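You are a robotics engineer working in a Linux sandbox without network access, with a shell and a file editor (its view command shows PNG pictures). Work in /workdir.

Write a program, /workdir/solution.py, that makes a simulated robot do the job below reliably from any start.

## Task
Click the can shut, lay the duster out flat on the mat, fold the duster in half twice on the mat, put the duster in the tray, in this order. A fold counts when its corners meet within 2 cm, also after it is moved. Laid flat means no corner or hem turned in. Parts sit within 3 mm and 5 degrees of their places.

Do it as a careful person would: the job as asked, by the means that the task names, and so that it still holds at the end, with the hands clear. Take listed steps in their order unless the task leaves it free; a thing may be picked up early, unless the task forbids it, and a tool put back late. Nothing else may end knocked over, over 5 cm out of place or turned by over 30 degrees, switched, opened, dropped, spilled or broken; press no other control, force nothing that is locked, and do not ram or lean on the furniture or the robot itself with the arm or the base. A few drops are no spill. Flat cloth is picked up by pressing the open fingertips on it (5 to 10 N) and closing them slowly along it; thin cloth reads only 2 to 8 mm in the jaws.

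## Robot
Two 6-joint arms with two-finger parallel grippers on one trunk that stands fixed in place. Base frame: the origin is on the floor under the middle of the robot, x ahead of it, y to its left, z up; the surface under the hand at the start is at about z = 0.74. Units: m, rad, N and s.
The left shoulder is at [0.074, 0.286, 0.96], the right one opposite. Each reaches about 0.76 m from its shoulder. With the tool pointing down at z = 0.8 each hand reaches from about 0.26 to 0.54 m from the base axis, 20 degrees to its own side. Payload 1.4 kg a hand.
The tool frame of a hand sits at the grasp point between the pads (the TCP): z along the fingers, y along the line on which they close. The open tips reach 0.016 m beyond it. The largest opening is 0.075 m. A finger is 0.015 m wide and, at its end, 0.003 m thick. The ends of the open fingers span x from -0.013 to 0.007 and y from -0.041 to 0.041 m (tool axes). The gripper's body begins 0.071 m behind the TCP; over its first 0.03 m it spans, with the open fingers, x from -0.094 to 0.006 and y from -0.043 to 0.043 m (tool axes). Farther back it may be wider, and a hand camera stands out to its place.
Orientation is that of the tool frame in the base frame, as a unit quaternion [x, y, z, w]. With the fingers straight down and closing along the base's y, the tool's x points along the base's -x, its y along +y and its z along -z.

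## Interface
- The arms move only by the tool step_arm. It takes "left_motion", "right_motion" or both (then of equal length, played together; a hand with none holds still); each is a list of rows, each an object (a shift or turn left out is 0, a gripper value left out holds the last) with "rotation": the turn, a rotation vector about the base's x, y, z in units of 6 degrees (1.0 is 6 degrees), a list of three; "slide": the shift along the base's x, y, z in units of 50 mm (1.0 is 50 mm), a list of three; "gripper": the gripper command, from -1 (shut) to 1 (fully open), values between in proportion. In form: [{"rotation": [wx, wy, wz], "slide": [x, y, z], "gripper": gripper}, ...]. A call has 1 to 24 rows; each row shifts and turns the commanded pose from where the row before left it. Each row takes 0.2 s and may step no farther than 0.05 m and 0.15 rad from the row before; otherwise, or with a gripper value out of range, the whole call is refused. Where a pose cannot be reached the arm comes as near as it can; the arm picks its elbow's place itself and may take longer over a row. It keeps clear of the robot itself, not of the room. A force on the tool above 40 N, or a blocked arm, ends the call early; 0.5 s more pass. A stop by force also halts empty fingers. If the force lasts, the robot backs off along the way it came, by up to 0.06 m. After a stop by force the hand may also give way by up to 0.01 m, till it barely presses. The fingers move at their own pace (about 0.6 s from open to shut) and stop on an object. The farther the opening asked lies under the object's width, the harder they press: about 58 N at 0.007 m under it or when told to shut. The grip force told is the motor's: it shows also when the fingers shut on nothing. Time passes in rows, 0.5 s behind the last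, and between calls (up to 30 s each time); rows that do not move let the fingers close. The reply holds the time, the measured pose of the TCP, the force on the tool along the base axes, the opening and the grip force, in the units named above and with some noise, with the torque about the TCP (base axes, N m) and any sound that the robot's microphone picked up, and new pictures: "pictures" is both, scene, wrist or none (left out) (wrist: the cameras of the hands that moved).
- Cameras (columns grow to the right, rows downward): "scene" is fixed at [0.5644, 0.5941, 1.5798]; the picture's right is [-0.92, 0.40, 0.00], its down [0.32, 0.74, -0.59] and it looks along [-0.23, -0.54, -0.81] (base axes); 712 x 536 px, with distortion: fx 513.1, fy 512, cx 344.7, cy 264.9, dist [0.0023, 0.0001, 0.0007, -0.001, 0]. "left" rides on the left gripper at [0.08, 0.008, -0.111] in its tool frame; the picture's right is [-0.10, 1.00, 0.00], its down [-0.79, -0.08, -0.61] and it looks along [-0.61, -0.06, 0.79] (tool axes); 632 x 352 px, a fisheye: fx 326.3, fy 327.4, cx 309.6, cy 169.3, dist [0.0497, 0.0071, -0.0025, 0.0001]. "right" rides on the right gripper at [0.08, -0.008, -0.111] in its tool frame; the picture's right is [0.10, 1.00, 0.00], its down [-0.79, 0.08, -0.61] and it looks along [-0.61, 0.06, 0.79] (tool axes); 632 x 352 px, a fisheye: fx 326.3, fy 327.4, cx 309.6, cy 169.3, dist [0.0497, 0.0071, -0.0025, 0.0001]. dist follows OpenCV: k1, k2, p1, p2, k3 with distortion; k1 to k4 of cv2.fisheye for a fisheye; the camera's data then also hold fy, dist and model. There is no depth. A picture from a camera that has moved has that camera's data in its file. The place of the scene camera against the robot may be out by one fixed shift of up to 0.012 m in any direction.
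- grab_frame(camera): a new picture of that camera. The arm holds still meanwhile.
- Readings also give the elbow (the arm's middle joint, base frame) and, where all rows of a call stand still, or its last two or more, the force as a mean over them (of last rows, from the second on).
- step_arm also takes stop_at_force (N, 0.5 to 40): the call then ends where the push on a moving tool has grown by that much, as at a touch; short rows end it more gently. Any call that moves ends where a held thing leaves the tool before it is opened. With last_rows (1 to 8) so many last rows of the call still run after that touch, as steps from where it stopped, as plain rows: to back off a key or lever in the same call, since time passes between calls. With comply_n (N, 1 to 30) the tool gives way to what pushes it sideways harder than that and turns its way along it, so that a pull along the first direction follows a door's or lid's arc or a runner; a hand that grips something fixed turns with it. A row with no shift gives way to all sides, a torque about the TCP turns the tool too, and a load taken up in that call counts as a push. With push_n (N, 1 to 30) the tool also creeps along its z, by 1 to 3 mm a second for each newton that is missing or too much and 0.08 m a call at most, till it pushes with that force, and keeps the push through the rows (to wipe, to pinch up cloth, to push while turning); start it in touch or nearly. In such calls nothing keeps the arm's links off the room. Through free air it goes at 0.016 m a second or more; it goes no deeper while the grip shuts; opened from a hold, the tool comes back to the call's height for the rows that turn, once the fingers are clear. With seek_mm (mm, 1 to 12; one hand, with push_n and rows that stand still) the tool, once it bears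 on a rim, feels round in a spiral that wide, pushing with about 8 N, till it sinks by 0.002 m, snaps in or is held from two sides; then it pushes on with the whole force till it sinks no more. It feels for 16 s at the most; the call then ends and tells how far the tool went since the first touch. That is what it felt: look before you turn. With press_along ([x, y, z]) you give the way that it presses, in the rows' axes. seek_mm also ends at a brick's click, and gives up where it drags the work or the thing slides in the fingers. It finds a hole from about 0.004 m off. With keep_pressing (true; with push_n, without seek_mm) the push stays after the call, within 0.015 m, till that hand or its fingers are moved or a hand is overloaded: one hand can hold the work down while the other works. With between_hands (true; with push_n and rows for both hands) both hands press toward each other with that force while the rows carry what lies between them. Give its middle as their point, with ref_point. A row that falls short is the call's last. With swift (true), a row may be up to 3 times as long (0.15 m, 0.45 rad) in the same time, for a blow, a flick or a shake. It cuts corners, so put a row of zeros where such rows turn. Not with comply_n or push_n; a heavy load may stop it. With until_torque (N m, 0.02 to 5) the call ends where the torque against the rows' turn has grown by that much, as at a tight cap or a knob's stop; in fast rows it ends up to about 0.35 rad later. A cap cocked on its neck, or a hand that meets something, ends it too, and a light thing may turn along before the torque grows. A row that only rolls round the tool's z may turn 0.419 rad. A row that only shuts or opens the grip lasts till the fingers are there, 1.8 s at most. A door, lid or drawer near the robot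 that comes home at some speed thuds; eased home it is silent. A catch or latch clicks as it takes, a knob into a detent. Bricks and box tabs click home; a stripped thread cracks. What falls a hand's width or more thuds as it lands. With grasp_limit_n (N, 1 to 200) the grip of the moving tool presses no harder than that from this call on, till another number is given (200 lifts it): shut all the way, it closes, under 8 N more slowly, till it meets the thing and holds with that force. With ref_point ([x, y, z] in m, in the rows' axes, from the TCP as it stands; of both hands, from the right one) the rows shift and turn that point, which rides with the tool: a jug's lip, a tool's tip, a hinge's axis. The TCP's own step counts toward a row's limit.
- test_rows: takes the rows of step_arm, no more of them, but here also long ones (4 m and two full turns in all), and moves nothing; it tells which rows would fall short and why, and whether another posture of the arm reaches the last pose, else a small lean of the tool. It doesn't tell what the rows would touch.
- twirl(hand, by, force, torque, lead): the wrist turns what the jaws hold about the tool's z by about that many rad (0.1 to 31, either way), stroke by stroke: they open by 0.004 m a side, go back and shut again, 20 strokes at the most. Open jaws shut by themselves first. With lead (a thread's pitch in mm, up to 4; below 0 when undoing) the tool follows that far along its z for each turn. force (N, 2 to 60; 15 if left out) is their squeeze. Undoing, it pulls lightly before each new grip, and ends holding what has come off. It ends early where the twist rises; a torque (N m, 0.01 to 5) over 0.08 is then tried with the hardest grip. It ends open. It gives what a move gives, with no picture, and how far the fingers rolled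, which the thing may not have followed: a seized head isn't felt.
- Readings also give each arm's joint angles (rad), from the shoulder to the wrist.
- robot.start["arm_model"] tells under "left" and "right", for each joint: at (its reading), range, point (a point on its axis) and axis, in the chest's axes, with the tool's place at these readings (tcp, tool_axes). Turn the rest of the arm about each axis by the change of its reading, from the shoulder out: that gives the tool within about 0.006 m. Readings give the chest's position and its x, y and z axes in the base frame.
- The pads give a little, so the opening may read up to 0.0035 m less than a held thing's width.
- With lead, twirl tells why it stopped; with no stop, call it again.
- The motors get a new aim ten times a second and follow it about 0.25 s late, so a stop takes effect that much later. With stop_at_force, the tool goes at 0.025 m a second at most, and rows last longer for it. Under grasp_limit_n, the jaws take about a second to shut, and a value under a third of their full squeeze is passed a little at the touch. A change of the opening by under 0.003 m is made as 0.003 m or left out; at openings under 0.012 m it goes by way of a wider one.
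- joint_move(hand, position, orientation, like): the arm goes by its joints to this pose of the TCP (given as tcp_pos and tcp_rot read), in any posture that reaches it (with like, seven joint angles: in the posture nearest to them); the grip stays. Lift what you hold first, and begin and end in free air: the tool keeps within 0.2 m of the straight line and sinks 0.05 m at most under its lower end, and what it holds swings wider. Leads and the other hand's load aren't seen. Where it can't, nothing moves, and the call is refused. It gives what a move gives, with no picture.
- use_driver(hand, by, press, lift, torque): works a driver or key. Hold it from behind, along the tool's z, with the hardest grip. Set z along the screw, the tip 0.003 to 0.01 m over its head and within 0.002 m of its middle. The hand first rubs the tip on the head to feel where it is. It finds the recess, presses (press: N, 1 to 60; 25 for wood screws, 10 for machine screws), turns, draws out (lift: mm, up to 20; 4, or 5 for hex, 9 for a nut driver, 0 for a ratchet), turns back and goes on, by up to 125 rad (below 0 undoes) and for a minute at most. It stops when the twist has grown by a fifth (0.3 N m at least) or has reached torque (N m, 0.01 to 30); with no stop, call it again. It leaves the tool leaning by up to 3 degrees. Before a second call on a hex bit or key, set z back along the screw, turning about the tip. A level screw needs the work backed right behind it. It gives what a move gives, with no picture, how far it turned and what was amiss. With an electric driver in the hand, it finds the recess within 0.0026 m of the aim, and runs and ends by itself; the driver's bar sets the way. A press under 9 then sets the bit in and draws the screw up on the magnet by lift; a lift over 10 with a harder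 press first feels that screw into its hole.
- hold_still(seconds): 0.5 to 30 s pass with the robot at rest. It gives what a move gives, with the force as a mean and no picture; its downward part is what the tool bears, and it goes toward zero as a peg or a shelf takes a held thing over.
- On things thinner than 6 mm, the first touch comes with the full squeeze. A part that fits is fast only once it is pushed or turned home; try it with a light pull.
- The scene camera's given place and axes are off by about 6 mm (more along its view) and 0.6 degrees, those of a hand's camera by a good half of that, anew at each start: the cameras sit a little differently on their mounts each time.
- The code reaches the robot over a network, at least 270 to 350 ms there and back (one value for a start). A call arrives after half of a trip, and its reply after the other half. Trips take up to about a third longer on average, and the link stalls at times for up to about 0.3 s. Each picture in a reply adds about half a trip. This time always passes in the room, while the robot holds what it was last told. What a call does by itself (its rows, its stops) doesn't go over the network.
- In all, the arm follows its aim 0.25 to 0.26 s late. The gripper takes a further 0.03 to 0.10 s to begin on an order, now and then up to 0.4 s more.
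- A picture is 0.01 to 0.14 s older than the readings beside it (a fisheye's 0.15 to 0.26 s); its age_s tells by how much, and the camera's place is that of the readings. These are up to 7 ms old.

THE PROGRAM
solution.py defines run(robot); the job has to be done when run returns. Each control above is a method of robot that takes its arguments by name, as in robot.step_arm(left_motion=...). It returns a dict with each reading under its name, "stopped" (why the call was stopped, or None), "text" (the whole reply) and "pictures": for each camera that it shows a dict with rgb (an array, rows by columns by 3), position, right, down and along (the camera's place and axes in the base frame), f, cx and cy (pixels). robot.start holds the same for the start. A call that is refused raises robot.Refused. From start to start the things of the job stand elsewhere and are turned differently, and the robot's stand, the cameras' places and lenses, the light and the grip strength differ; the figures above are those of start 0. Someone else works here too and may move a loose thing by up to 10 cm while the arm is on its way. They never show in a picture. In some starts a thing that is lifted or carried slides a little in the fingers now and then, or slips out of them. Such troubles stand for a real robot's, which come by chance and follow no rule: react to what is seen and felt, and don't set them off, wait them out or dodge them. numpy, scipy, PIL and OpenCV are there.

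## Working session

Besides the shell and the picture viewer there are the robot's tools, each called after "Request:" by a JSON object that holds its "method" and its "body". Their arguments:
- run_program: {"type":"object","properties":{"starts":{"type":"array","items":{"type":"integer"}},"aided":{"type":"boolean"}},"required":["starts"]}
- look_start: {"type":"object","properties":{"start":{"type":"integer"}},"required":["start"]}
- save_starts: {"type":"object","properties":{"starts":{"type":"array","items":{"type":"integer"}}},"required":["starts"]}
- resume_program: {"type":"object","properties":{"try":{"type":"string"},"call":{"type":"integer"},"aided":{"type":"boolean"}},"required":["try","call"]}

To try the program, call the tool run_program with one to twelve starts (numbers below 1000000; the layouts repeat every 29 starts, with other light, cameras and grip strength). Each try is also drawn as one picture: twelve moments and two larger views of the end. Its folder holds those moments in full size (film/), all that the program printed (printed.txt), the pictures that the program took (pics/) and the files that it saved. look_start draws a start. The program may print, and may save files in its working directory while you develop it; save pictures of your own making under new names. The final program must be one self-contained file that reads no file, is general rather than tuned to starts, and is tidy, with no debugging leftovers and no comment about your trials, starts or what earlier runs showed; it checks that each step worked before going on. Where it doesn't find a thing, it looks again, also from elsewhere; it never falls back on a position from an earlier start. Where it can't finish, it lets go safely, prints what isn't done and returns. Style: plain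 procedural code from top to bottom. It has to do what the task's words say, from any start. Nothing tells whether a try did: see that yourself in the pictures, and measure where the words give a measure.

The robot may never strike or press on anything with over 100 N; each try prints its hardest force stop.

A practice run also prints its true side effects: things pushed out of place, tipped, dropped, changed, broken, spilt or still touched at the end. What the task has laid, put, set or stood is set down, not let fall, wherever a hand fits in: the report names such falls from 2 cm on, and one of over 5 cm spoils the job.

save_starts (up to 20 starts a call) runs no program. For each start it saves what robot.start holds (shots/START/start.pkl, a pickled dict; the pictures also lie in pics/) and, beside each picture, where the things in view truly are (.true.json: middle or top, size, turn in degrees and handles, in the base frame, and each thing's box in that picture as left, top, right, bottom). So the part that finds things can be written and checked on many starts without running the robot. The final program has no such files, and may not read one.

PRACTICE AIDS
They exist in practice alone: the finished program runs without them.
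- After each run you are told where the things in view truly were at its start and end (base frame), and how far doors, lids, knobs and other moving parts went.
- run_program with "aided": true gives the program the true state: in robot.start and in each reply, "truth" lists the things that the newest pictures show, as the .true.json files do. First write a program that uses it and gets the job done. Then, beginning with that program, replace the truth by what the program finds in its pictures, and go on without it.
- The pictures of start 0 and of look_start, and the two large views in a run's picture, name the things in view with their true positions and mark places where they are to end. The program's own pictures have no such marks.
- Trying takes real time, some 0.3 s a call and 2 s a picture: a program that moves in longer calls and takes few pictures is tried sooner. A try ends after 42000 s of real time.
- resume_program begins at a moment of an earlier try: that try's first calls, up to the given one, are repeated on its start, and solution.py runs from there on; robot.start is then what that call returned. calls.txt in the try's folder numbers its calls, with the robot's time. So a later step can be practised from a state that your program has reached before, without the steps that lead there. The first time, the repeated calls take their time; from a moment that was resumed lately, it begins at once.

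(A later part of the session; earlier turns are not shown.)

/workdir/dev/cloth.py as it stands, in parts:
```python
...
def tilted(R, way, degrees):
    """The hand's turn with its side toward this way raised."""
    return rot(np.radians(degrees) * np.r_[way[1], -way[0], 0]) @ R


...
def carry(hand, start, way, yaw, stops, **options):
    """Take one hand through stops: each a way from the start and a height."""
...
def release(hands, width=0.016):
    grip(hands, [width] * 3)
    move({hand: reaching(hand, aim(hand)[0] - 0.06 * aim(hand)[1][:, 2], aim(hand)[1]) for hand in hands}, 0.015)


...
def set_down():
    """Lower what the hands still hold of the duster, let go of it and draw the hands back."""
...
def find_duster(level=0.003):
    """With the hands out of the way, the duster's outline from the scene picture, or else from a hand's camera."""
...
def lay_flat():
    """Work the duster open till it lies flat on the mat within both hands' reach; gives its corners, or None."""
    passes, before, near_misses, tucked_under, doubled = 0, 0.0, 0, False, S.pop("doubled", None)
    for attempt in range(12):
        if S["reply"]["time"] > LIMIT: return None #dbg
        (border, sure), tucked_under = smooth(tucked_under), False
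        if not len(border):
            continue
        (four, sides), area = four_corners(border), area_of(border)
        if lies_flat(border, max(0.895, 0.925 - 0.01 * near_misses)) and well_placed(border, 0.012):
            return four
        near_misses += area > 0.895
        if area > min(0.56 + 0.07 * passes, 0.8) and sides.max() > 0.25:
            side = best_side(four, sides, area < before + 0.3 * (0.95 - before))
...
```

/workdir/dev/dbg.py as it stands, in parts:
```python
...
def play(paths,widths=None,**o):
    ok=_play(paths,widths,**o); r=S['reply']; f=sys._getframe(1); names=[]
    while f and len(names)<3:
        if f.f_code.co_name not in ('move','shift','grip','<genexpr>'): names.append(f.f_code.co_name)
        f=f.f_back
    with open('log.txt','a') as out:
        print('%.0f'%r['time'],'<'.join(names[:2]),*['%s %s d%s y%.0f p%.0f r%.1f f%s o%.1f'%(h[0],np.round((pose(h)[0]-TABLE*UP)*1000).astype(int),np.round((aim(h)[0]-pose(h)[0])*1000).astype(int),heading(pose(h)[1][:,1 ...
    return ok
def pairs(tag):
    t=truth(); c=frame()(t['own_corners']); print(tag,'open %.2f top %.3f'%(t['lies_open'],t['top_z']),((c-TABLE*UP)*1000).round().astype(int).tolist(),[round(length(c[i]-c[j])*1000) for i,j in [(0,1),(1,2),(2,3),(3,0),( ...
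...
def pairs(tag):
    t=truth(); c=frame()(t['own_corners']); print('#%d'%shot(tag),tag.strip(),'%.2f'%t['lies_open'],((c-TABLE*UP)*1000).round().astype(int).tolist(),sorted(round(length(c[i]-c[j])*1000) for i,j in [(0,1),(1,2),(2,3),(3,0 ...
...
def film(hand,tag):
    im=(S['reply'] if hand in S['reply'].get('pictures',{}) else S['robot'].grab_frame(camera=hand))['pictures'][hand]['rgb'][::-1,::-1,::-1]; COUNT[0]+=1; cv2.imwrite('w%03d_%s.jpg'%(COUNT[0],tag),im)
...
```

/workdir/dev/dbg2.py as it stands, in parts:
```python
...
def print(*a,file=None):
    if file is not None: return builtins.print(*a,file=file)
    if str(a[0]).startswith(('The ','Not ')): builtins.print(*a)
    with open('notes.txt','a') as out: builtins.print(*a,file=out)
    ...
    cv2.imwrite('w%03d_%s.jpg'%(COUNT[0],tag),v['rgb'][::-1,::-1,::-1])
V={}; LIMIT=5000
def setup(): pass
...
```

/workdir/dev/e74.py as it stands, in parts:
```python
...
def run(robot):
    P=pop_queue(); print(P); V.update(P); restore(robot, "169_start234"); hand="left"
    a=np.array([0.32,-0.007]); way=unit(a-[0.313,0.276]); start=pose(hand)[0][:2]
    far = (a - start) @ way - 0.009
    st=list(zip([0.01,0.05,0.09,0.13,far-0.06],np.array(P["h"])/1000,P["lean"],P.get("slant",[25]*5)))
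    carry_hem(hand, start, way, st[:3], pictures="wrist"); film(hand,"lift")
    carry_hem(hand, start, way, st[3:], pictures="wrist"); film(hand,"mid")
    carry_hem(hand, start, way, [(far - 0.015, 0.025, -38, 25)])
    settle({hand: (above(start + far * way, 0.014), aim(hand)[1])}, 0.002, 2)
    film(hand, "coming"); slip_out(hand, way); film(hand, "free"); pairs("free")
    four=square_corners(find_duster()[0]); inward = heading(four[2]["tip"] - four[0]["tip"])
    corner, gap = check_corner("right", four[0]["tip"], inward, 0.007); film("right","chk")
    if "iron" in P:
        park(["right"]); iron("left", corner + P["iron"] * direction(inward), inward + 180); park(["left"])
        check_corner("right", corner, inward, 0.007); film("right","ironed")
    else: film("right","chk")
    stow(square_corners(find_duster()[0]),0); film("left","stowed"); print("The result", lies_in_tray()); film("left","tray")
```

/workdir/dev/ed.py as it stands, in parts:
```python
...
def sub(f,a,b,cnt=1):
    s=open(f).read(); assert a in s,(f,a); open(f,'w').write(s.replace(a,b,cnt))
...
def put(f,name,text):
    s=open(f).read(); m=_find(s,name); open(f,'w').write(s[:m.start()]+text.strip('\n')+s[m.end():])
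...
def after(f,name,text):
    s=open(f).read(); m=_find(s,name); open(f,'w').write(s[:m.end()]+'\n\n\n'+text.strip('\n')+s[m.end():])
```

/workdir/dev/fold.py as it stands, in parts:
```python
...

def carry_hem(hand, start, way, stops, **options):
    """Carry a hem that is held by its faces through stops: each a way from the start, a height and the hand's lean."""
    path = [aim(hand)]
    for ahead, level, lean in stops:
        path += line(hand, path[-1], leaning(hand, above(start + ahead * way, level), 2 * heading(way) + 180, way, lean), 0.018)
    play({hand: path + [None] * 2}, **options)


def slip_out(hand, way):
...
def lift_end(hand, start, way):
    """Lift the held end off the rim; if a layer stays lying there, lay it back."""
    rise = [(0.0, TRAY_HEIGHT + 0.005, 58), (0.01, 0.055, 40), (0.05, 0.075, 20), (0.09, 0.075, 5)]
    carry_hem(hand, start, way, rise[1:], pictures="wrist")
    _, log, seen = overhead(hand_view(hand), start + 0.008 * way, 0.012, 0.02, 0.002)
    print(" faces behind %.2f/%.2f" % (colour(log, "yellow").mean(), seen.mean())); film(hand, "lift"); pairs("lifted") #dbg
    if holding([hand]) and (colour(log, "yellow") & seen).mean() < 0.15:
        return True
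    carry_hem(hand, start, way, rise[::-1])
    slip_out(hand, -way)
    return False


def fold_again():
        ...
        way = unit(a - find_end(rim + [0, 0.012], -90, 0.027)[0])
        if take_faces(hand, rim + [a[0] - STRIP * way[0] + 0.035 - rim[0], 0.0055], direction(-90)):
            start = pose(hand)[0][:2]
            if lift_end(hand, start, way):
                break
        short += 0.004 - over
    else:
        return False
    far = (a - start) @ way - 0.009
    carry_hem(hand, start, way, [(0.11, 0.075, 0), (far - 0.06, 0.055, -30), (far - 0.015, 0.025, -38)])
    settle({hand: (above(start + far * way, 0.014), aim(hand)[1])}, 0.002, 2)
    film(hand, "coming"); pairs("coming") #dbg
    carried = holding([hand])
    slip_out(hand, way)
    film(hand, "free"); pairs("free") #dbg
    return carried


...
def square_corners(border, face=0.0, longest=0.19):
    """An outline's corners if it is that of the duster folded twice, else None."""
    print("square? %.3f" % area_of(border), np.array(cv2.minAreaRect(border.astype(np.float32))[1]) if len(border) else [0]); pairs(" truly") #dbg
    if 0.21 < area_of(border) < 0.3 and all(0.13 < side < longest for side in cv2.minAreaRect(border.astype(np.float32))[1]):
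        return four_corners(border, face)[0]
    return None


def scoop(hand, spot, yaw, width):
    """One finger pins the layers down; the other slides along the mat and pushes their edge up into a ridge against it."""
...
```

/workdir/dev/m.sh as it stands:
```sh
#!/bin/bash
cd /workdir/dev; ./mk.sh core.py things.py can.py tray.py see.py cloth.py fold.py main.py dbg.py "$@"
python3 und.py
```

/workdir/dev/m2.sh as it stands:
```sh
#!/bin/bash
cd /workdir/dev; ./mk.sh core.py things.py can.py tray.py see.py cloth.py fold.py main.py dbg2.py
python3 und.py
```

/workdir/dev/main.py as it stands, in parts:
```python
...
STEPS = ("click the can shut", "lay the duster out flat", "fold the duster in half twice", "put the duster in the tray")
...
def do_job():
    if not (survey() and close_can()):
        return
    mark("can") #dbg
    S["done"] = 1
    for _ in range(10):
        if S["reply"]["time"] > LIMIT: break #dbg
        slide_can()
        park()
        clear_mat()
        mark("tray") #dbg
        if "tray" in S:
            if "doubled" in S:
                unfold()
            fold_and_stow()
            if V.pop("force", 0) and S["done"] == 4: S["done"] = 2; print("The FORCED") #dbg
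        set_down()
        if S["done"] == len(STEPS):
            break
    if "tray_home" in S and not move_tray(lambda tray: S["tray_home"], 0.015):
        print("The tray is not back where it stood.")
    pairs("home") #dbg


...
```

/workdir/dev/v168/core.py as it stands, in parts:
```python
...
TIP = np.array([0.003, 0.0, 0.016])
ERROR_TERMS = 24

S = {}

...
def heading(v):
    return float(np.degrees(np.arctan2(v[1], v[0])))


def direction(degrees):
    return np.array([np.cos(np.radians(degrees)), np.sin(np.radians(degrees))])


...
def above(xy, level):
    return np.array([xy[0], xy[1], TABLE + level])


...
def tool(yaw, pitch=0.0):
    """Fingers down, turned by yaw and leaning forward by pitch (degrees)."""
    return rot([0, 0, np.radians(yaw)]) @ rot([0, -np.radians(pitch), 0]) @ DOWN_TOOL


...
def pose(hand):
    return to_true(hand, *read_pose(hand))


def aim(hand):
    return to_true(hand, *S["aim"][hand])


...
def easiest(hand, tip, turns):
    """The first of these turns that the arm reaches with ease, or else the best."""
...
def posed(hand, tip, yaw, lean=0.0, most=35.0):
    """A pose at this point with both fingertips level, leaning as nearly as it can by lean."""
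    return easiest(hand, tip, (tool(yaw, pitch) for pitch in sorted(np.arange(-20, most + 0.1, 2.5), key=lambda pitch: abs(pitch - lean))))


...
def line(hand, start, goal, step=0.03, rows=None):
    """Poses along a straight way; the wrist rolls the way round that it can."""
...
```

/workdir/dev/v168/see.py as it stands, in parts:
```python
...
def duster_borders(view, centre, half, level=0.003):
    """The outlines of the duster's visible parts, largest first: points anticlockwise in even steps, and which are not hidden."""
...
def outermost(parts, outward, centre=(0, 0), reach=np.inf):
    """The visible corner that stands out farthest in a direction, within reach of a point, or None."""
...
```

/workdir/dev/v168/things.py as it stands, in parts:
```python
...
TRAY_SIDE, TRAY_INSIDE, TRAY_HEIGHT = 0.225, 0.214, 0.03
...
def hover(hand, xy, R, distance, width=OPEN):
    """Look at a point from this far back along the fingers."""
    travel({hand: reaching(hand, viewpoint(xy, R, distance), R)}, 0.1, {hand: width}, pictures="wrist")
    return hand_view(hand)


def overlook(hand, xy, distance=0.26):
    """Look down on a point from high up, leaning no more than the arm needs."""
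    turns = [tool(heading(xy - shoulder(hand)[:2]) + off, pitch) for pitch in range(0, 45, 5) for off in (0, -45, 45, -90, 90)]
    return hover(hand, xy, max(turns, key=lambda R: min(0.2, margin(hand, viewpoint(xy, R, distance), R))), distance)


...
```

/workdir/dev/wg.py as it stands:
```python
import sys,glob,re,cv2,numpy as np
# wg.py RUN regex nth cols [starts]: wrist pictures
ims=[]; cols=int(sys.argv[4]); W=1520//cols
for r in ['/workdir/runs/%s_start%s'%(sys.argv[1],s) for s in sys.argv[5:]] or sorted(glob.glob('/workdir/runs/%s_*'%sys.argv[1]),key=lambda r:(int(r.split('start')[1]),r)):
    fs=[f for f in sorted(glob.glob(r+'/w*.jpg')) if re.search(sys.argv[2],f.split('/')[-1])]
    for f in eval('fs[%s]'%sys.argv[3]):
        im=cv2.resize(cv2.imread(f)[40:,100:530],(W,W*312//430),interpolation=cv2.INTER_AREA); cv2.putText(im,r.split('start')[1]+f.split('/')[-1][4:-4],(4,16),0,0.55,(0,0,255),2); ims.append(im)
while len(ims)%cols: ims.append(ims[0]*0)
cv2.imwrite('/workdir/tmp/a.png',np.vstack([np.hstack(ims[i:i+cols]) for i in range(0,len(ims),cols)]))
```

Request:
{"method": "resume_program", "body": {"try": "169_start234", "call": 235, "aided": true}}

```text
start 234: the program ran to its end; ended at 622 s after 63 calls; force stops 0; side effects: none; picture: runs/176_start234/film.png
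truly, at the start (base frame, m): wax can middle [0.376, -0.19, 0.759], turned -23.0 degrees; wax can lid middle [0.358, -0.295, 0.746], turned -132.0 degrees; duster middle [0.562, -0.27, 0.761], its own corners [[0.489, -0.238, 0.741], [0.491, -0.329, 0.752], [0.577, -0.222, 0.746], [0.613, -0.17, 0.754]], 20% lying open; mat top [0.46, 0.055, 0.74], turned -90.0 degrees; tray top [0.484, 0.249, 0.744], turned -122.0 degrees; crayon middle [0.371, -0.411, 0.748], turned -20.0 degrees; tray middle [0.484, 0.249, 0.755], turned -122.0 degrees
truly, at the end (base frame, m): wax can middle [0.376, -0.191, 0.759], turned -23.0 degrees; wax can lid middle [0.376, -0.191, 0.777], turned -115.0 degrees; duster middle [0.395, 0.381, 0.751], its own corners [[0.351, 0.297, 0.754], [0.336, 0.292, 0.749], [0.342, 0.296, 0.745], [0.357, 0.317, 0.764]], 26% lying open; mat top [0.46, 0.055, 0.74], turned -90.0 degrees; tray top [0.397, 0.371, 0.744], turned -90.0 degrees; tray middle [0.397, 0.371, 0.755], turned -90.0 degrees; crayon middle [0.371, -0.411, 0.748], turned -20.0 degrees; blue shorts middle [0.475, -0.675, 0.766], its own corners (two of the hem, then the upper outer ends) [[0.503, -0.598, 0.741], [0.511, -0.775, 0.741], [0.47, -0.664, 0.761], [0.5, -0.655, 0.768]], the middle of its top edge [0.515, -0.604, 0.765], 21% lying open
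```

```bash
cd /workdir/dev; python3 wg.py '17[56]' 'lift|free|chk|iron|tray' ':' 5; python3 rel.py 175; python3 rel.py 176
```

```text
--- 234 {'h': [50, 54, 54, 50, 42], 'lean': [38, 12, -8, -25, -36], 'slant': [12, 8, 5, 5, 15]}|free 28/34 (-12,0,4 -4,-3,12 11,17,24)|sq[147,152]|twice 28/34 (-12,0,4 -4,-3,12 11,17,24) g33 e193|sq[147,151]|o3.4|scoop 29/34|rim 27/32|sq[171,149]|The result Fals
--- 234 {'h': [50, 54, 54, 50, 42], 'lean': [38, 12, -8, -25, -36], 'slant': [12, 8, 5, 5, 15], 'i|free 30/35 (-11,0,5 -2,-2,12 13,18,24)|sq[147,151]|twice 30/35 (-11,0,5 -2,-2,12 13,18,24) g35 e191|twice 24/29 (-14,0,2 -5,-1,7 5,15,19) g27|sq[147,150]|o3.6|scoop 26/30|rim 30/33|sq[158,153]|trayl 32/35 (-6,-4,4 9,1,9 14,21,19) g30 e121|The result Fals
```

View /workdir/tmp/a.png

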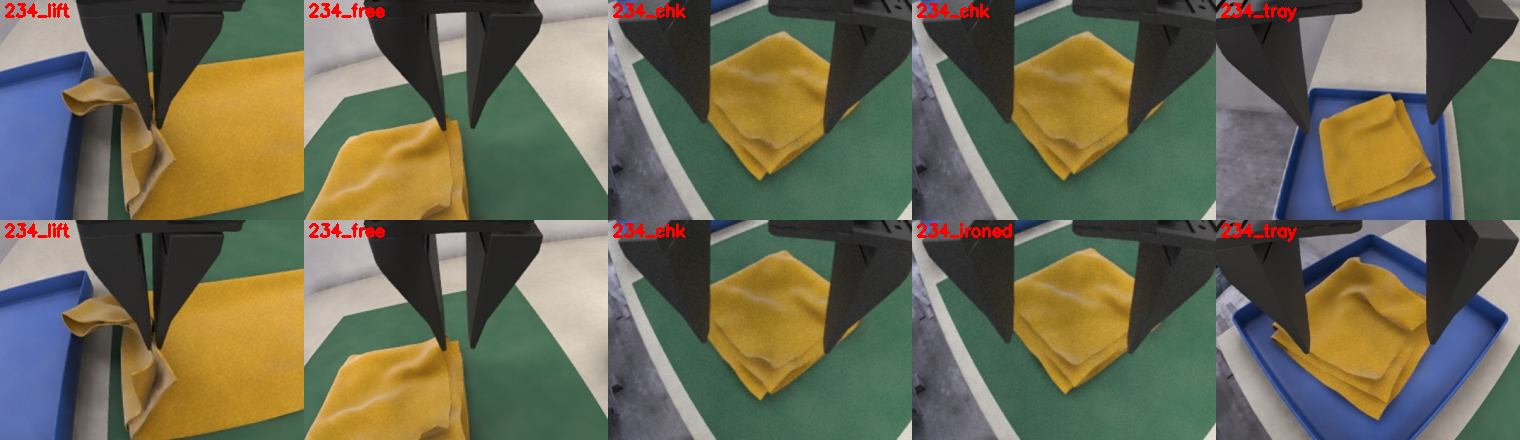

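```bash
cd /workdir/dev; python3 - <<'E'
s=open('e74.py').read()
s=s[:s.index('    four=square_corners(find_duster()[0]); inward')]
s+='''    four=square_corners(find_duster()[0]); width=0.047
    face, spot = heading(four[2]["tip"] - four[0]["tip"]), four[2]["point"]
    view = hover(hand, spot + 0.02 * direction(face - 90), posed(hand, above(spot, 0), face - 90, most=40)[1], 0.08); film(hand,"top")
    corner = outermost(duster_borders(view, spot, 0.1, 0.005), face, spot, 0.04)
    scoop(hand, corner["point"], face - 90, width); pairs("scooped")
    carry(hand, pose(hand)[0][:2], direction(face), face - 90, [(0.0, 0.03), (0.01, 0.045)])
    middle, face = S["tray"][0], S["tray"][1] + P.get("face",50); yaw=S["tray"][1]+P.get("yaw",-40)
    carry(hand, middle, direction(face), yaw, [(-0.15, 0.07)]); pairs("before"); film(hand,"before")
    carry(hand, middle, direction(face), yaw, [(-0.06, 0.09), (0.01, 0.09)]); pairs("rim"); film(hand,"rim")
    carry(hand, middle, direction(face), yaw, [(0.04, 0.03), (0.058, 0.01)]); pairs("down")
    release([hand], 0.04); set_down(); overlook("left", middle, 0.2); film(hand,"tray"); pairs("end")
'''
open('e74.py','w').write(s)
E
cat > queue.txt <<'E'
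dict(h=[55,72,72,68,55],lean=[40,18,0,-15,-32],slant=[10,0,-3,-3,8])
dict(h=[55,72,72,68,55],lean=[40,18,0,-15,-32],slant=[10,0,-3,-3,8],face=70,yaw=-25)
E
./m.sh e74.py
```

```text
dups ['play', 'fold_once', 'carry_hem', 'run', 'report', 'pairs']
shadow cloth in layer_gap
undefined setup in run
undefined run {'refusal', 'setup'}
```

Request:
{"method": "resume_program", "body": {"try": "169_start234", "call": 235, "aided": true}}

```text
start 234: the program ran to its end; ended at 586 s after 49 calls; force stops 0; side effects: none; picture: runs/177_start234/film.png
truly, at the start (base frame, m): wax can middle [0.376, -0.19, 0.759], turned -23.0 degrees; wax can lid middle [0.358, -0.295, 0.746], turned -132.0 degrees; duster middle [0.562, -0.27, 0.761], its own corners [[0.489, -0.238, 0.741], [0.491, -0.329, 0.752], [0.577, -0.222, 0.746], [0.613, -0.17, 0.754]], 20% lying open; mat top [0.46, 0.055, 0.74], turned -90.0 degrees; tray top [0.484, 0.249, 0.744], turned -122.0 degrees; crayon middle [0.371, -0.411, 0.748], turned -20.0 degrees; tray middle [0.484, 0.249, 0.755], turned -122.0 degrees
truly, at the end (base frame, m): wax can middle [0.376, -0.191, 0.759], turned -23.0 degrees; wax can lid middle [0.376, -0.191, 0.777], turned -115.0 degrees; duster middle [0.409, 0.37, 0.751], its own corners [[0.381, 0.282, 0.757], [0.373, 0.273, 0.755], [0.379, 0.274, 0.746], [0.384, 0.302, 0.767]], 26% lying open; mat top [0.46, 0.055, 0.74], turned -90.0 degrees; tray top [0.397, 0.371, 0.744], turned -90.0 degrees; tray middle [0.397, 0.371, 0.755], turned -90.0 degrees; crayon middle [0.371, -0.411, 0.748], turned -20.0 degrees; blue shorts middle [0.475, -0.675, 0.766], its own corners (two of the hem, then the upper outer ends) [[0.503, -0.598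, 0.741], [0.511, -0.775, 0.741], [0.47, -0.664, 0.761], [0.5, -0.655, 0.768]], the middle of its top edge [0.515, -0.604, 0.765], 21% lying open
```

Request:
{"method": "resume_program", "body": {"try": "169_start234", "call": 235, "aided": true}}

```text
start 234: the program ran to its end; ended at 584 s after 49 calls; force stops 0; side effects: none; picture: runs/178_start234/film.png
truly, at the start (base frame, m): wax can middle [0.376, -0.19, 0.759], turned -23.0 degrees; wax can lid middle [0.358, -0.295, 0.746], turned -132.0 degrees; duster middle [0.562, -0.27, 0.761], its own corners [[0.489, -0.238, 0.741], [0.491, -0.329, 0.752], [0.577, -0.222, 0.746], [0.613, -0.17, 0.754]], 20% lying open; mat top [0.46, 0.055, 0.74], turned -90.0 degrees; tray top [0.484, 0.249, 0.744], turned -122.0 degrees; crayon middle [0.371, -0.411, 0.748], turned -20.0 degrees; tray middle [0.484, 0.249, 0.755], turned -122.0 degrees
truly, at the end (base frame, m): wax can middle [0.376, -0.191, 0.759], turned -23.0 degrees; wax can lid middle [0.376, -0.191, 0.777], turned -115.0 degrees; duster middle [0.398, 0.378, 0.75], its own corners [[0.379, 0.285, 0.758], [0.377, 0.278, 0.755], [0.383, 0.279, 0.745], [0.379, 0.305, 0.767]], 26% lying open; mat top [0.46, 0.055, 0.74], turned -90.0 degrees; tray top [0.397, 0.371, 0.744], turned -90.0 degrees; tray middle [0.397, 0.371, 0.755], turned -90.0 degrees; crayon middle [0.371, -0.411, 0.748], turned -20.0 degrees; blue shorts middle [0.475, -0.675, 0.766], its own corners (two of the hem, then the upper outer ends) [[0.503, -0.598, 0.741], [0.511, -0.775, 0.741], [0.47, -0.664, 0.761], [0.5, -0.655, 0.768]], the middle of its top edge [0.515, -0.604, 0.765], 21% lying open
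```

```bash
cd /workdir/dev; python3 wg.py '17[78]' 'free|top|before|rim|tray' ':' 5; python3 rel.py 177; python3 rel.py 178; grep -hE 'before|down|end' ../runs/17[78]_*/notes.txt
```

```text
--- 234 {'h': [55, 72, 72, 68, 55], 'lean': [40, 18, 0, -15, -32], 'slant': [10, 0, -3, -3, 8]}|free 30/37 (-12,0,5 -3,-2,11 11,20,26)|sq[148,151]|o3.6|scoop 29/33|befor 30/33 (-7,-6,8 1,5,14 -5,24,22)|rim 29/34|down 31/36|end 31/35 (-6,-1,9 2,8,11 5,28,21)
--- 234 {'h': [55, 72, 72, 68, 55], 'lean': [40, 18, 0, -15, -32], 'slant': [10, 0, -3, -3, 8], 'f|free 29/35 (-11,0,5 -4,-1,12 10,20,26)|sq[148,151]|o4.1|scoop 26/31|befor 28/32 (-8,-5,8 -2,2,13 -5,23,22)|rim 26/32|down 27/34|end 27/34 (-6,-1,10 -5,6,13 -5,26,22)
#11 before 0.18 [[318, 141, 1], [311, 135, 9], [319, 146, 15], [313, 165, 23]]
#15 down 0.24 [[380, 274, 6], [374, 273, 15], [382, 284, 17], [384, 303, 27]]
#17 end 0.26 [[376, 272, 6], [370, 271, 15], [378, 280, 17], [381, 300, 27]]
#11 before 0.20 [[349, 112, 1], [341, 107, 9], [347, 114, 14], [344, 135, 23]]
#15 down 0.24 [[380, 279, 5], [375, 277, 15], [376, 284, 19], [377, 304, 28]]
#17 end 0.26 [[380, 277, 5], [374, 276, 15], [375, 283, 18], [375, 303, 27]]
```

View /workdir/tmp/a.png

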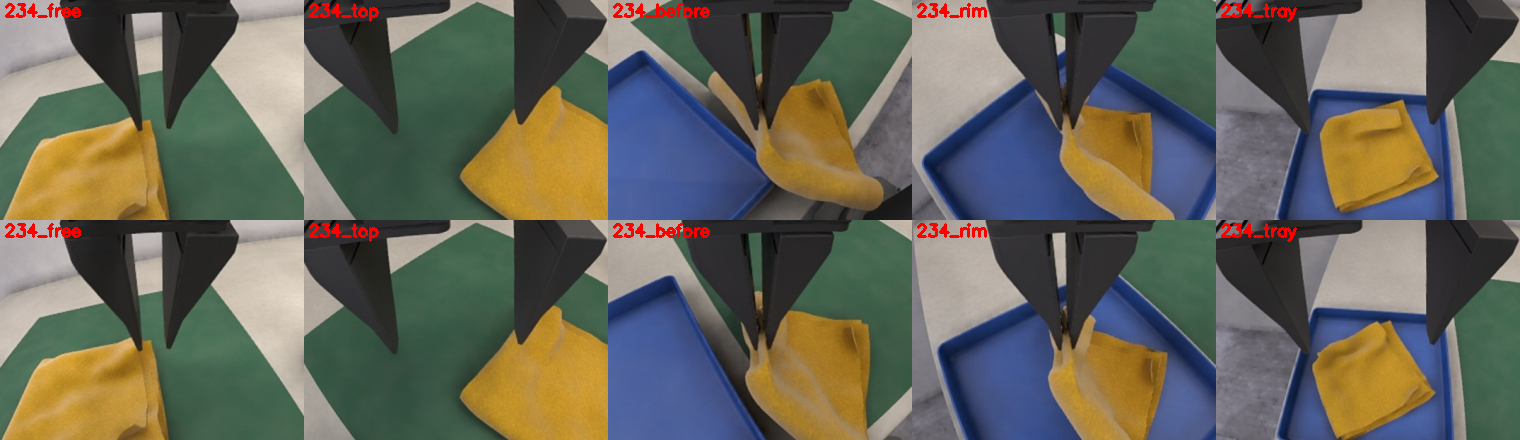

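```bash
cd /workdir/dev; cat > /tmp/e.py <<'E'
exec(open('ed.py').read())
put('fold.py','leaning','''
def leaning(hand, tip, yaw, way, lean, slant=25):
    """A pose with the fingers slanting along a hem, and leaning back from the way across it by as much of lean as the arm can."""
    return easiest(hand, tip, (tilted(tool(yaw, slant), way, share * lean) for share in np.arange(1, 0, -0.08)))
''')
put('fold.py','carry_hem','''
def carry_hem(hand, start, way, stops, **options):
    """Carry a hem that is held by its faces through stops: each a way from the start, a height and the hand's lean and slant."""
    path = [aim(hand)]
    for ahead, level, lean, slant in stops:
        path += line(hand, path[-1], leaning(hand, above(start + ahead * way, level), 2 * heading(way) + 180, way, lean, slant), 0.018)
    play({hand: path + [None] * 2}, **options)
''')
sub('fold.py','[(0.0, TRAY_HEIGHT + 0.005, 58), (0.01, 0.055, 40), (0.05, 0.075, 20), (0.09, 0.075, 5)]','[(0.0, TRAY_HEIGHT + 0.005, 58, 25), (0.01, 0.055, 40, 10), (0.05, 0.07, 17, 0), (0.09, 0.07, 0, -2)]')
sub('fold.py','[(0.11, 0.075, 0), (far - 0.06, 0.055, -30), (far - 0.015, 0.025, -38)]','[(0.13, 0.065, -17, -2), (far - 0.06, 0.053, -32, 8), (far - 0.015, 0.025, -38, 25)]')
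sub('fold.py','@ way - 0.009','@ way - 0.008')
E
python3 /tmp/e.py; grep -n -A8 '^def report' dbg.py | tail -12 | cut -c1-260; for r in 168 169; do for d in ../runs/${r}_*; do echo $(basename $d) $(grep -B1 -m1 '== flat True' $d/notes.txt | head -1 | cut -c1-100) $(grep -B2 -m1 '== flat True' $d/notes.txt | head -1 | grep -o '\[(.*)\]') $(python3 rel.py $r | grep -A1 "^--- ${d##*start}" | grep -oE 'mat R[^|]*|free [^|]*'|head -2); done; done
```

```text
43-        if f.f_code.co_name not in ('move','shift','grip','<genexpr>'): names.append(f.f_code.co_name)
44-        f=f.f_back
--
59:def report(tag):
60-    t=truth(); c=frame()(t['own_corners']); print('#%d'%shot('%s %.2f'%(tag,t['lies_open'])),tag.strip(),'%.2f'%t['lies_open'],dists(c),'z',np.round((c[:,2]-TABLE)*100).astype(int)); return c
61-def pairs(tag):
62-    t=truth(); c=frame()(t['own_corners']); print('#%d'%shot(tag),tag.strip(),'%.2f'%t['lies_open'],((c-TABLE*UP)*1000).round().astype(int).tolist(),sorted(round(length(c[i]-c[j])*1000) for i,j in [(0,1),(1,2),(2,3),(3,0),(0,2),(1,3)])); return c
63-def mark(tag):
64-    print('== %s t=%.0f'%(tag,S['reply']['time'])); keep()
65-def film(hand,tag):
66-    im=(S['reply'] if hand in S['reply'].get('pictures',{}) else S['robot'].grab_frame(camera=hand))['pictures'][hand]['rgb'][::-1,::-1,::-1]; COUNT[0]+=1; cv2.imwrite('w%03d_%s.jpg'%(COUNT[0],tag),im)
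67-def pairs(tag):
168_start212 #10 truly t=463 0.97 [29, 30, 29, 29, 41, 41] z [1 1 0 1] [(93, 2), (102, 1), (90, 2), (90, 3)] mat R -19,3,3 L -6,6,4
168_start213 #9 truly t=484 0.98 [28, 29, 29, 28, 39, 42] z [2 0 0 0] [(83, 2), (88, 6), (91, 2), (90, 2)] mat R -3,15,14 L -7,4,1 free 10/15 (-2,7,10 -6,9,11 -2,10,12)
168_start214 #12 truly t=999 0.96 [30, 29, 29, 28, 42, 40] z [0 1 0 0] [(103, 3), (89, 1), (94, 0), (96, 0)] mat R -43,24,-4 L -4,21,0
168_start215 #6 truly t=283 0.99 [29, 29, 29, 30, 41, 42] z [0 1 1 0] [(96, 0), (93, 4), (86, 4), (88, 2)] mat R -8,0,4 L -7,0,1
168_start216 #6 truly t=302 0.98 [29, 29, 28, 29, 41, 41] z [1 0 0 0] [(90, 3), (92, 3), (92, 3), (93, 1)] mat R -7,1,0 L -7,0,8 free 15/16 (-3,-2,2 -7,13,1 -2,13,9)
168_start217 #8 truly t=346 0.99 [29, 29, 30, 29, 41, 41] z [0 0 0 0] [(93, 2), (89, 2), (63, 11), (84, 6)] mat R -7,0,0 L -9,-1,-10
168_start218 #7 truly t=456 0.99 [28, 29, 29, 29, 40, 41] z [2 0 0 0] [(91, 3), (88, 1), (92, 2), (87, 1)] mat R -4,4,3 L 0,-6,20
168_start219 #8 truly t=370 0.98 [28, 30, 30, 29, 42, 41] z [1 0 0 0] [(88, 2), (87, 2), (94, 2), (73, 1)] mat R -4,1,0 L -13,-4,15 free 10/14 (-4,0,1 -8,7,-1 -4,6,13)
168_start220 #6 truly t=288 0.99 [29, 29, 30, 29, 41, 42] z [1 1 0 0] [(94, 2), (93, 1), (92, 2), (90, 2)] mat R -6,0,2 L -8,-2,9
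168_start221 #11 truly t=535 0.98 [28, 29, 29, 28, 41, 40] z [1 0 0 2] [(97, 2), (90, 2), (95, 1), (95, 2)] mat R -11,1,2 L -3,-4,1 free 64/64 (-45,-46,1 -48,-36,13 -45,-37,14)
168_start222 #26 truly t=1105 0.97 [29, 29, 29, 28, 42, 40] z [0 0 0 2] [(90, 1), (93, 2), (101, 2), (94, 1)] mat R -3,4,-1 L -24,18,13
168_start223 #16 truly t=706 0.98 [27, 27, 29, 29, 41, 39] z [1 0 1 0] [(101, 7), (90, 2), (90, 4), (94, 1)]
169_start224 #5 truly t=307 0.97 [27, 29, 30, 29, 41, 41] z [1 1 1 0] [(89, 3), (90, 2), (91, 3), (96, 1)] mat R -19,5,6 L -10,2,7 free 19/19 (-12,2,3 -19,-2,4 -12,-1,13)
169_start225 #13 truly t=721 0.99 [29, 29, 30, 29, 42, 41] z [1 0 0 0] [(91, 4), (89, 3), (91, 2), (96, 1)] mat R -5,4,-2 L -5,3,4 free 9/13 (-3,1,0 -6,-7,7 -3,-4,13)
169_start226 #7 truly t=337 0.98 [29, 30, 30, 30, 42, 41] z [1 0 0 0] [(91, 5), (87, 4), (90, 3), (83, 1)] mat R 0,4,2 L -4,1,4 free 125/125 (1,4,3 1,125,2 5,13,5)
169_start227 #8 truly t=387 0.97 [29, 30, 28, 29, 42, 40] z [0 1 0 0] [(98, 3), (87, 2), (103, 2), (72, 4)] mat R -7,6,8 L -8,4,0 free 9/13 (-4,5,4 -9,1,10 -1,6,10)
169_start228
169_start229 #7 truly t=401 0.97 [30, 29, 29, 29, 42, 41] z [0 0 0 0] [(87, 3), (89, 2), (80, 5), (94, 0)] mat R -6,4,4 L -5,4,2 free 10/12 (-10,0,1 -6,-2,5 0,3,7)
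169_start230 #10 truly t=445 0.97 [30, 30, 29, 28, 42, 41] z [0 0 0 0] [(88, 2), (88, 4), (89, 1), (97, 1)] mat R -8,0,1 L -4,-13,4 free 12/16 (-9,-2,2 -4,6,9 3,2,13)
169_start231 #6 truly t=279 1.00 [29, 30, 29, 29, 41, 42] z [2 1 0 0] [(86, 3), (90, 1), (91, 3), (66, 2)] mat R -7,0,3 L -10,-5,14 free 13/15 (-3,-1,2 0,-11,-3 4,-12,9)
169_start232 #6 truly t=341 0.99 [29, 30, 29, 28, 41, 41] z [2 1 0 0] [(88, 2), (92, 1), (90, 3), (96, 6)] mat R -8,3,4 L -7,-3,14 free 11/19 (-11,4,3 -6,-5,0 -4,0,19)
169_start233 #8 truly t=339 0.97 [29, 30, 29, 29, 42, 40] z [1 1 0 0] [(94, 1), (93, 2), (90, 2), (92, 1)] mat R -4,6,4 L -7,2,3 free 11/14 (-5,6,0 -5,-5,3 1,-1,11)
169_start234 #7 truly t=362 0.98 [29, 28, 29, 29, 40, 41] z [1 1 0 1] [(87, 3), (92, 3), (90, 7), (96, 1)] mat R -2,-1,11 L -10,-1,4 free 30/37 (-13,-2,2 -4,-8,12 12,15,25)
169_start235 #13 truly t=593 0.99 [30, 29, 29, 29, 41, 42] z [0 0 0 0] [(90, 2), (90, 4), (94, 2), (96, 4)] mat R -5,0,0 L -7,-4,-3 free 9/21 (-5,2,1 1,-1,20 3,-3,20)
```

```bash
cd /workdir/dev; grep -c 'lean, slant' fold.py; cat > /tmp/e.py <<'E'
exec(open('ed.py').read())
sub('cloth.py','        if S["reply"]["time"] > LIMIT: return None #dbg\n','        if out_of_time():\n            break\n')
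sub('main.py','        if S["reply"]["time"] > LIMIT: break #dbg\n','')
sub('main.py','            if V.pop("force", 0) and S["done"] == 4: S["done"] = 2; print("The FORCED") #dbg\n','')
sub('main.py','        if S["done"] == len(STEPS):','        if S["done"] == len(STEPS) or out_of_time():')
sub('core.py','ERROR_TERMS = 24\n','ERROR_TERMS = 24\nPATIENCE = 5000\n')
after('core.py','begin','''
def out_of_time():
    """Whether so many seconds have gone by that no new go at the duster is begun."""
    return S["reply"]["time"] > PATIENCE
''')
sub('dbg2.py','V={}; LIMIT=5000','PATIENCE=3300')
E
python3 /tmp/e.py; ./m2.sh; cat things.py can.py
```

```text
3
dups ['play', 'look']
undefined run {'refusal'}


# ---------------------------------------------------------------- finding things

CAN = {"colour": "wax", "radius": 0.0255, "height": 0.038}
LID = {"colour": "greenish", "radius": 0.0285, "height": 0.012}
TRAY_SIDE, TRAY_INSIDE, TRAY_HEIGHT = 0.225, 0.214, 0.03


def ring_mean(image, inner, outer):
    steps = np.arange(-int(outer), int(outer) + 1)
    far = np.hypot(*np.meshgrid(steps, steps))
    kernel = ((far >= inner) & (far <= outer)).astype(np.float32)
    return cv2.filter2D(image.astype(np.float32), -1, kernel / kernel.sum())


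def find_disc(view, disc, centre, reach, level=None, beside=(0, 0)):
    """The middle of a round top within reach of one point and clear of another, and how much of its rim shows (0 to 1)."""
    cell = 0.002 if reach > 0.2 else 0.001 if reach > 0.03 else 0.0005
    level, place = level or disc["height"], camera_pose(view)[0]
    grid, log, seen = overhead(view, centre, reach + disc["radius"] + 0.02, level, cell)
    log = cv2.GaussianBlur(log, (0, 0), 0.8)
    toward, drop = (place[:2] - centre[:2]) / cell, disc["height"] / (place[2] - TABLE - level + disc["height"])
    gx, gy = (cv2.Sobel(log, -1, *order) / (8000 * cell) for order in ((0, 1), (1, 0)))
    radius, score = disc["radius"] / cell, np.zeros(seen.shape, np.float32)
    for angle in range(0, 180, 6):
        c, s = direction(angle)
        edge = np.linalg.norm(c * gx + s * gy, axis=2) - np.linalg.norm(c * gy - s * gx, axis=2)
        edge = (np.clip(edge, 0, None) / (np.abs(edge) + 0.04) * seen).astype(np.float32)
        for spoke in (radius * direction(angle), -radius * direction(angle)):
            foot = reach < 0.03 and (toward - spoke) @ spoke > 0
            rims = [(spoke, 0.4), (spoke + drop * (toward - spoke), 0.6)] if foot else [(spoke, 1.0)]
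            for (x, y), weight in rims:
                score += weight / 60 * cv2.warpAffine(edge, np.float32([[1, 0, -y], [0, 1, -x]]), edge.shape)
    paint = colour(log, disc["colour"]) & seen
    score *= (ring_mean(paint, 0, 0.85 * radius) > 0.45) & (np.linalg.norm(grid - centre[:2], axis=2) < reach)
    score *= np.linalg.norm(grid - beside, axis=2) > 0.04
    if disc is CAN:
        score *= 1 - ring_mean(paint, 1.15 * radius, 1.35 * radius)
    best = np.unravel_index(score.argmax(), score.shape)
    near = np.clip(score - 0.85 * score[best], 0, None) * (np.linalg.norm(grid - grid[best], axis=2) < 0.005) + 1e-12
    return np.tensordot(near, grid, 2) / near.sum(), float(score[best])


def filled(mask):
    """A mask with the holes and bays of its parts filled in."""
    whole = np.zeros(mask.shape, np.uint8)
    for contour in cv2.findContours(mask.astype(np.uint8), cv2.RETR_EXTERNAL, cv2.CHAIN_APPROX_SIMPLE)[0]:
        cv2.fillConvexPoly(whole, cv2.convexHull(contour), 1)
    return whole > 0


def find_tray(view):
    """The tray's middle and turn, or None if the view does not show all of it."""
    cell, centre = 0.002, S["mat"][:2] + [0, 0.25]
    grid, foot, _ = overhead(view, centre, 0.36, 0.002, cell)
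    _, rim, seen = overhead(view, centre, 0.36, TRAY_HEIGHT, cell)
    for part in blobs(tidy(filled(colour(foot, "blue")) & filled(colour(rim, "blue") & seen)), 0.01 / cell ** 2):
        middle, size, turn = cv2.minAreaRect(grid[part].astype(np.float32))
        if np.abs(np.array(size) - TRAY_SIDE).max() < 0.022:
            return np.array(middle), wrap(turn, 90)
    return None


def ring(centre, radius, top):
    return np.array([above(centre + radius * direction(a), top) for a in range(0, 360, 15)])


def clutter(view, centre, reach):
    """Posts on the coloured things that lie round a point."""
    grid, log, seen = overhead(view, centre, reach, 0.005, 0.003)
    mask = tidy((np.ptp(log, axis=2) > 0.45) & (log.max(2) > 4) & ~colour(log, "green") & seen, 2)
    return np.c_[grid[mask], np.where(colour(log, "yellow")[mask], TABLE + 0.06, TABLE + 0.03)][::2]


def hand_view(hand):
    return views()[hand] if hand in S["reply"].get("pictures", {}) else picture_of(hand)


def viewpoint(xy, R, distance):
    return above(xy, 0.0) - distance * R[:, 2] + 0.5 * max(0, distance - 0.06) * R[:, 0]


def hover(hand, xy, R, distance, width=OPEN):
    """Look at a point from this far back along the fingers."""
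    travel({hand: reaching(hand, viewpoint(xy, R, distance), R)}, 0.1, {hand: width}, pictures="wrist")
    return hand_view(hand)


def overlook(hand, xy, distance=0.26):
    """Look down on a point from high up, leaning no more than the arm needs."""
    turns = [tool(heading(xy - shoulder(hand)[:2]) + off, pitch) for pitch in range(0, 45, 5) for off in (0, -45, 45, -90, 90)]
    return hover(hand, xy, max(turns, key=lambda R: min(0.2, margin(hand, viewpoint(xy, R, distance), R))), distance)


def search(disc, hand, **options):
    """Find a disc in the scene picture, or else by sweeping the hand's camera over the table."""
    centre = S["mat"][:2] + [0, -0.2]
    xy, score = find_disc(look(), disc, centre, 0.4, **options)
    for spot in centre + [(-0.08, -0.05), (0.06, -0.05), (-0.08, -0.25), (0.0, 0.12)]:
        if score > 0.35:
            break
        xy, score = find_disc(overlook(hand, spot, 0.2), disc, spot, 0.22, **options)
    return xy if score > 0.35 else None


def search_tray():
    """Find the tray in the scene picture, or else from high above with the left hand's camera."""
    tray = find_tray(look())
    for dx, dy in ((0.0, 0.3), (-0.06, 0.25), (0.06, 0.35)):
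        if tray is None:
            tray = find_tray(overlook("left", S["mat"][:2] + [dx, dy]))
    return tray


def tray_posts(middle, turn):
    along = np.linspace(-1, 1, 21)[:, None]
    return np.array([above(xy, TRAY_HEIGHT) for a in turn + np.arange(0, 360, 90)
                     for xy in middle + TRAY_SIDE / 2 * (direction(a) + along * direction(a + 90))])


# ---------------------------------------------------------------- the can

def stance(hand, places, width, posts, leans=(0, -5, 5, -10, 10, -15, 15, 20)):
    """The turn at each of these places, and one lean for all, that is easy to reach and clear of the posts."""
    def best_turn(p, lean):
        outward = heading(p - shoulder(hand))
        return min((abs(off) / 90 + 30 * max(0, 0.2 - margin(hand, p, tool(outward + off, lean)))
                    + 150 * max(0, 0.025 - clearance(hand_points(p, tool(outward + off, lean), width), posts)), outward + off)
                   for off in range(-90, 91, 15))

    options = {lean: [best_turn(p, lean) for p in places] for lean in leans}
    lean = min(leans, key=lambda lean: abs(lean) / 20 + sum(cost for cost, _ in options[lean]))
    return [tool(yaw, lean) for _, yaw in options[lean]], lean


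def upside_down(view, lid, level):
    """Whether a lid shows the dark inside of its far wall."""
    away = heading(lid - camera_pose(view)[0][:2])
    arcs = [[above(lid + radius * direction(away + a), level) for a in range(-60, 61, 5)] for radius in np.arange(0.016, 0.0286, 0.001)]
    shade = sample(view["log"], project(view, arcs).reshape(len(arcs), -1, 2))[..., 1].mean(1)
    return min(shade[0], shade[-1]) - shade.min() > 0.3


def take_lid(hand, lid, level, can):
    """Grip the lid, which lies at this height; gives the hand's lean, or None."""
    places, posts = [above(lid, level + 0.002), above(can, 0.032)], np.zeros((0, 3))
    for distance, reach in ((0.12, 0.13), (0.04, 0.025)):
        (R, _), lean = stance(hand, places, OPEN, posts)
        travel({hand: (places[0] - distance * R[:, 2], R)}, 0.1, {hand: OPEN}, pictures="wrist")
        view = hand_view(hand)
        lid, score = find_disc(view, LID, lid, reach, level + LID["height"])
        if score < 0.35:
            return None
        places[0] = above(lid, level + 0.002)
        if level == 0:
            posts = clutter(view, lid, 0.12)
    S["upside_down"] = upside_down(view, lid, level + LID["height"])
    spot = places[0] + 0.004 * R[:, 0] * [1, 1, 0]
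    if lower(hand, spot, R):
        S["lid_level"] = height(hand) - level
        grip([hand], [0], grasp_limit_n=24)
    return lean if 0.05 < opening(hand) < 0.064 else None


def roomiest(hand, places, level, lean, posts):
    """The pose with this lean, at one of these places, that is freest of the posts and of the arm's limits."""
    def room(choice):
        reach = margin(hand, *choice) / 6
        return reach if reach < 0.01 else min(reach, clearance(hand_points(*choice, OPEN), posts))

    return max(((above(xy, level), tool(yaw, lean)) for xy in places for yaw in range(-105, 166, 15)), key=room)


def turn_lid_over(hand, can, lean, posts):
    """Rest the lid on the can, take it anew leaning far back, and set it down on its edge leaning forward, so that it tips over."""
    others = posts[np.linalg.norm(posts[:, :2] - can, axis=1) > 0.075]
    places = [(x, S["mat"][1] - y) for x in (0.28, 0.32, 0.36, 0.4) for y in np.arange(0.22, 0.5, 0.03)]
    for (p, R), width in ((roomiest(hand, [can], 0.04, lean, others), OPEN), (roomiest(hand, [can], 0.045, -54, others), 0),
                          (roomiest(hand, places, 0.028, 60, np.vstack([posts, ring(can, 0.03, 0.04)])), OPEN)):
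        if not (travel({hand: (p + 0.04 * UP, R)}) and lower(hand, p, R)):
            return
        grip([hand], [width] * 2, grasp_limit_n=24)
        film(hand, "over") #dbg


def seat_lid(hand, can, lean):
    """Carry the lid to the can and feel it down over the rim; gives the can's place, or None."""
    aside, level, width = 0.075, 0.085, 6
    for _ in range(6):
        (R,), _ = stance(hand, [above(can, 0.032)], 0.06, np.zeros((0, 3)), [lean])
        side = R[:, 1] * np.sign(R[:, 1] @ (S["lid_from"][0] - above(can, 0.04)))
        travel({hand: (above(can, 0.04) + aside * side - (level - 0.04) * R[:, 2] - 0.015 * R[:, 0], R)}, 0.085, pictures="wrist")
        view, tip = hand_view(hand), pose(hand)[0][:2]
        lid, rim = find_disc(view, LID, tip, 0.02, height(hand) + LID["height"] - S["lid_level"])
        if rim < 0.3 or opening(hand) < 0.05:
            return None
        seen, rim = find_disc(view, CAN, can, 0.13)
        print("can", seen, rim, lid - tip) #dbg
        ready = rim > 0.35 and length(seen - can) < 0.025 and aside > 0
        can, aside, level = (seen, 0.075, 0.085) if rim > 0.35 else (can, 0.075 - aside, 0.18)
        if ready:
            spot = tip + find_disc(view, CAN, can, 0.01)[0] - lid
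            if not travel({hand: (above(spot, 0.056), R)}, 0.085) and opening(hand) < 0.05:
                return None
            settle({hand: (above(spot, 0.047), R)}, 0.0015, 4)
            grip([hand], [0] * 8, push_n=8, seek_mm=width, press_along=[0, 0, -1])
            show("seek", [hand]) #dbg
            if length(pose(hand)[0][:2] - spot) > 0.012:
                return None
            if height(hand) - S["lid_level"] < 0.035 or width > 8:
                return can
            width += 2
    return None


def put_lid_down(hand):
    """Set a lid that is still in the hand back on the table, and open the hand."""
    if 0.045 < opening(hand) < 0.07:
        travel({hand: (S["lid_from"][0] + 0.02 * UP, S["lid_from"][1])}, 0.085)
        shift([hand], -0.025 * UP, 0.005, stop_at_force=5)
    grip([hand], [OPEN] * 2, grasp_limit_n=200)


def clicked():
    return "snap" in S["heard"] or "click" in S["heard"]


def press_lid(hand, can):
    """Press on the lid with the fingertips, unless wax shows beside it; gives where it lies, or None."""
    R = aim(hand)[1]
    move({hand: (above(can, 0.04) - 0.045 * R[:, 2], R)}, 0.02, rest=2, pictures="wrist")
    view, S["lid_top"] = hand_view(hand), 0.048
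    lid, score = find_disc(view, LID, can, 0.025, 0.045)
    if score < 0.35:
        return None
    askew = colour(overhead(view, can, 0.019, CAN["height"], 0.001)[1], "wax").mean() > 0.08
    print("askew %.2f" % colour(overhead(view, can, 0.019, CAN["height"], 0.001)[1], "wax").mean(), lid - can) #dbg
    for off in (0.004, -0.006):
        if clicked() or askew:
            break
        spot = lid + off * R[:2, 0]
        move({hand: (above(spot, 0.065), R)}, 0.02, {hand: 0.02}, rest=2)
        settle({hand: (above(spot, 0.056), R)})
        press([hand], 0.02, 7, push_n=12, press_along=[0, 0, -1])
        for force in (21, 30):
            if not (clicked() or S["reply"]["stopped"]):
                grip([hand], [0.02] * 8, push_n=force, press_along=[0, 0, -1])
        S["lid_top"] = height(hand)
        show("press", [hand]) #dbg
        move({hand: (above(aim(hand)[0], 0.09), R)}, 0.012, rest=1)
        travel({hand: aim(hand)}, 0.05)
    return lid


def close_can():
    """Put the lid on and press till it clicks. A lid that lies loose on the can goes back to the table, to be gripped level."""
    hand, level = "right", 0.0
    for _ in range(16):
        if level == 0:
            park()
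            can = search(CAN, hand)
            if can is None and "lid_from" in S:
                can, level = S["can"], 0.036
            if can is None:
                continue
            lid, posts = can if level else search(LID, hand, beside=can), clutter(look(), can, 0.4)
            if lid is None:
                continue
        lean, loose = take_lid(hand, lid, level, can), level > 0
        S["heard"], S["can"], level = "", can, 0.0
        if height(hand) < 0.02:
            S["lid_from"] = pose(hand)
        if lean is not None and S["upside_down"]:
            turn_lid_over(hand, can, lean, posts)
        can = None if lean is None or loose or S["upside_down"] else seat_lid(hand, can, lean)
        if can is None:
            put_lid_down(hand)
            continue
        grip([hand], [OPEN] * 2, grasp_limit_n=200)
        S["can"], lid = can, press_lid(hand, can)
        if clicked():
            return True
        if lid is not None:
            level = S["lid_top"] - LID["height"]
    return False


def slide_can():
    """Slide the shut can a little to the right if it stands too close to the mat for the duster."""
    hand = "right"
    for _ in range(3):
        goal = np.array([S["can"][0], S["mat"][1] - S["mat"][4] - 0.048])
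        if S["can"][1] < goal[1] + 0.01:
            break
        if take_lid(hand, S["can"], 0.031, goal) is not None:
            place = above(goal, height(hand)), pose(hand)[1]
            shift([hand], place[0] - pose(hand)[0], 0.008)
            settle({hand: place}, 0.004, 1)
            S["can"] = pose(hand)[0][:2]
        grip([hand], [OPEN] * 2, grasp_limit_n=200)
        shift([hand], 0.05 * UP, 0.02)
```

Request:
{"method": "run_program", "body": {"starts": [2000,2001,2002,2003,2004,2005,2006,2007,2008,2009,2010,2011]}}

```text
start 2000: the simulator could not run this start; take another

start 2001: the simulator could not run this start; take another

start 2002: the simulator could not run this start; take another

start 2003: the simulator could not run this start; take another

start 2004: the simulator could not run this start; take another

start 2005: the simulator could not run this start; take another

start 2006: the simulator could not run this start; take another

start 2007: the simulator could not run this start; take another

start 2008: the simulator could not run this start; take another

start 2009: the simulator could not run this start; take another

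start 2010: the simulator could not run this start; take another

start 2011: the simulator could not run this start; take another
```

```bash
cd /workdir; ls -d runs/* | tail -4; ls runs/179* 2>/dev/null | head; df -h /workdir /tmp | cat; du -sh runs shots 2>/dev/null; python3 -c "import ast;ast.parse(open('solution.py').read());print('parses')"
```

```text
runs/175_start234
runs/176_start234
runs/177_start234
runs/178_start234
Filesystem      Size  Used Avail Use% Mounted on
/dev/vda        252G   13G   69G  16% /
/dev/vda        252G   13G   69G  16% /
11G	runs
278M	shots
parses
```

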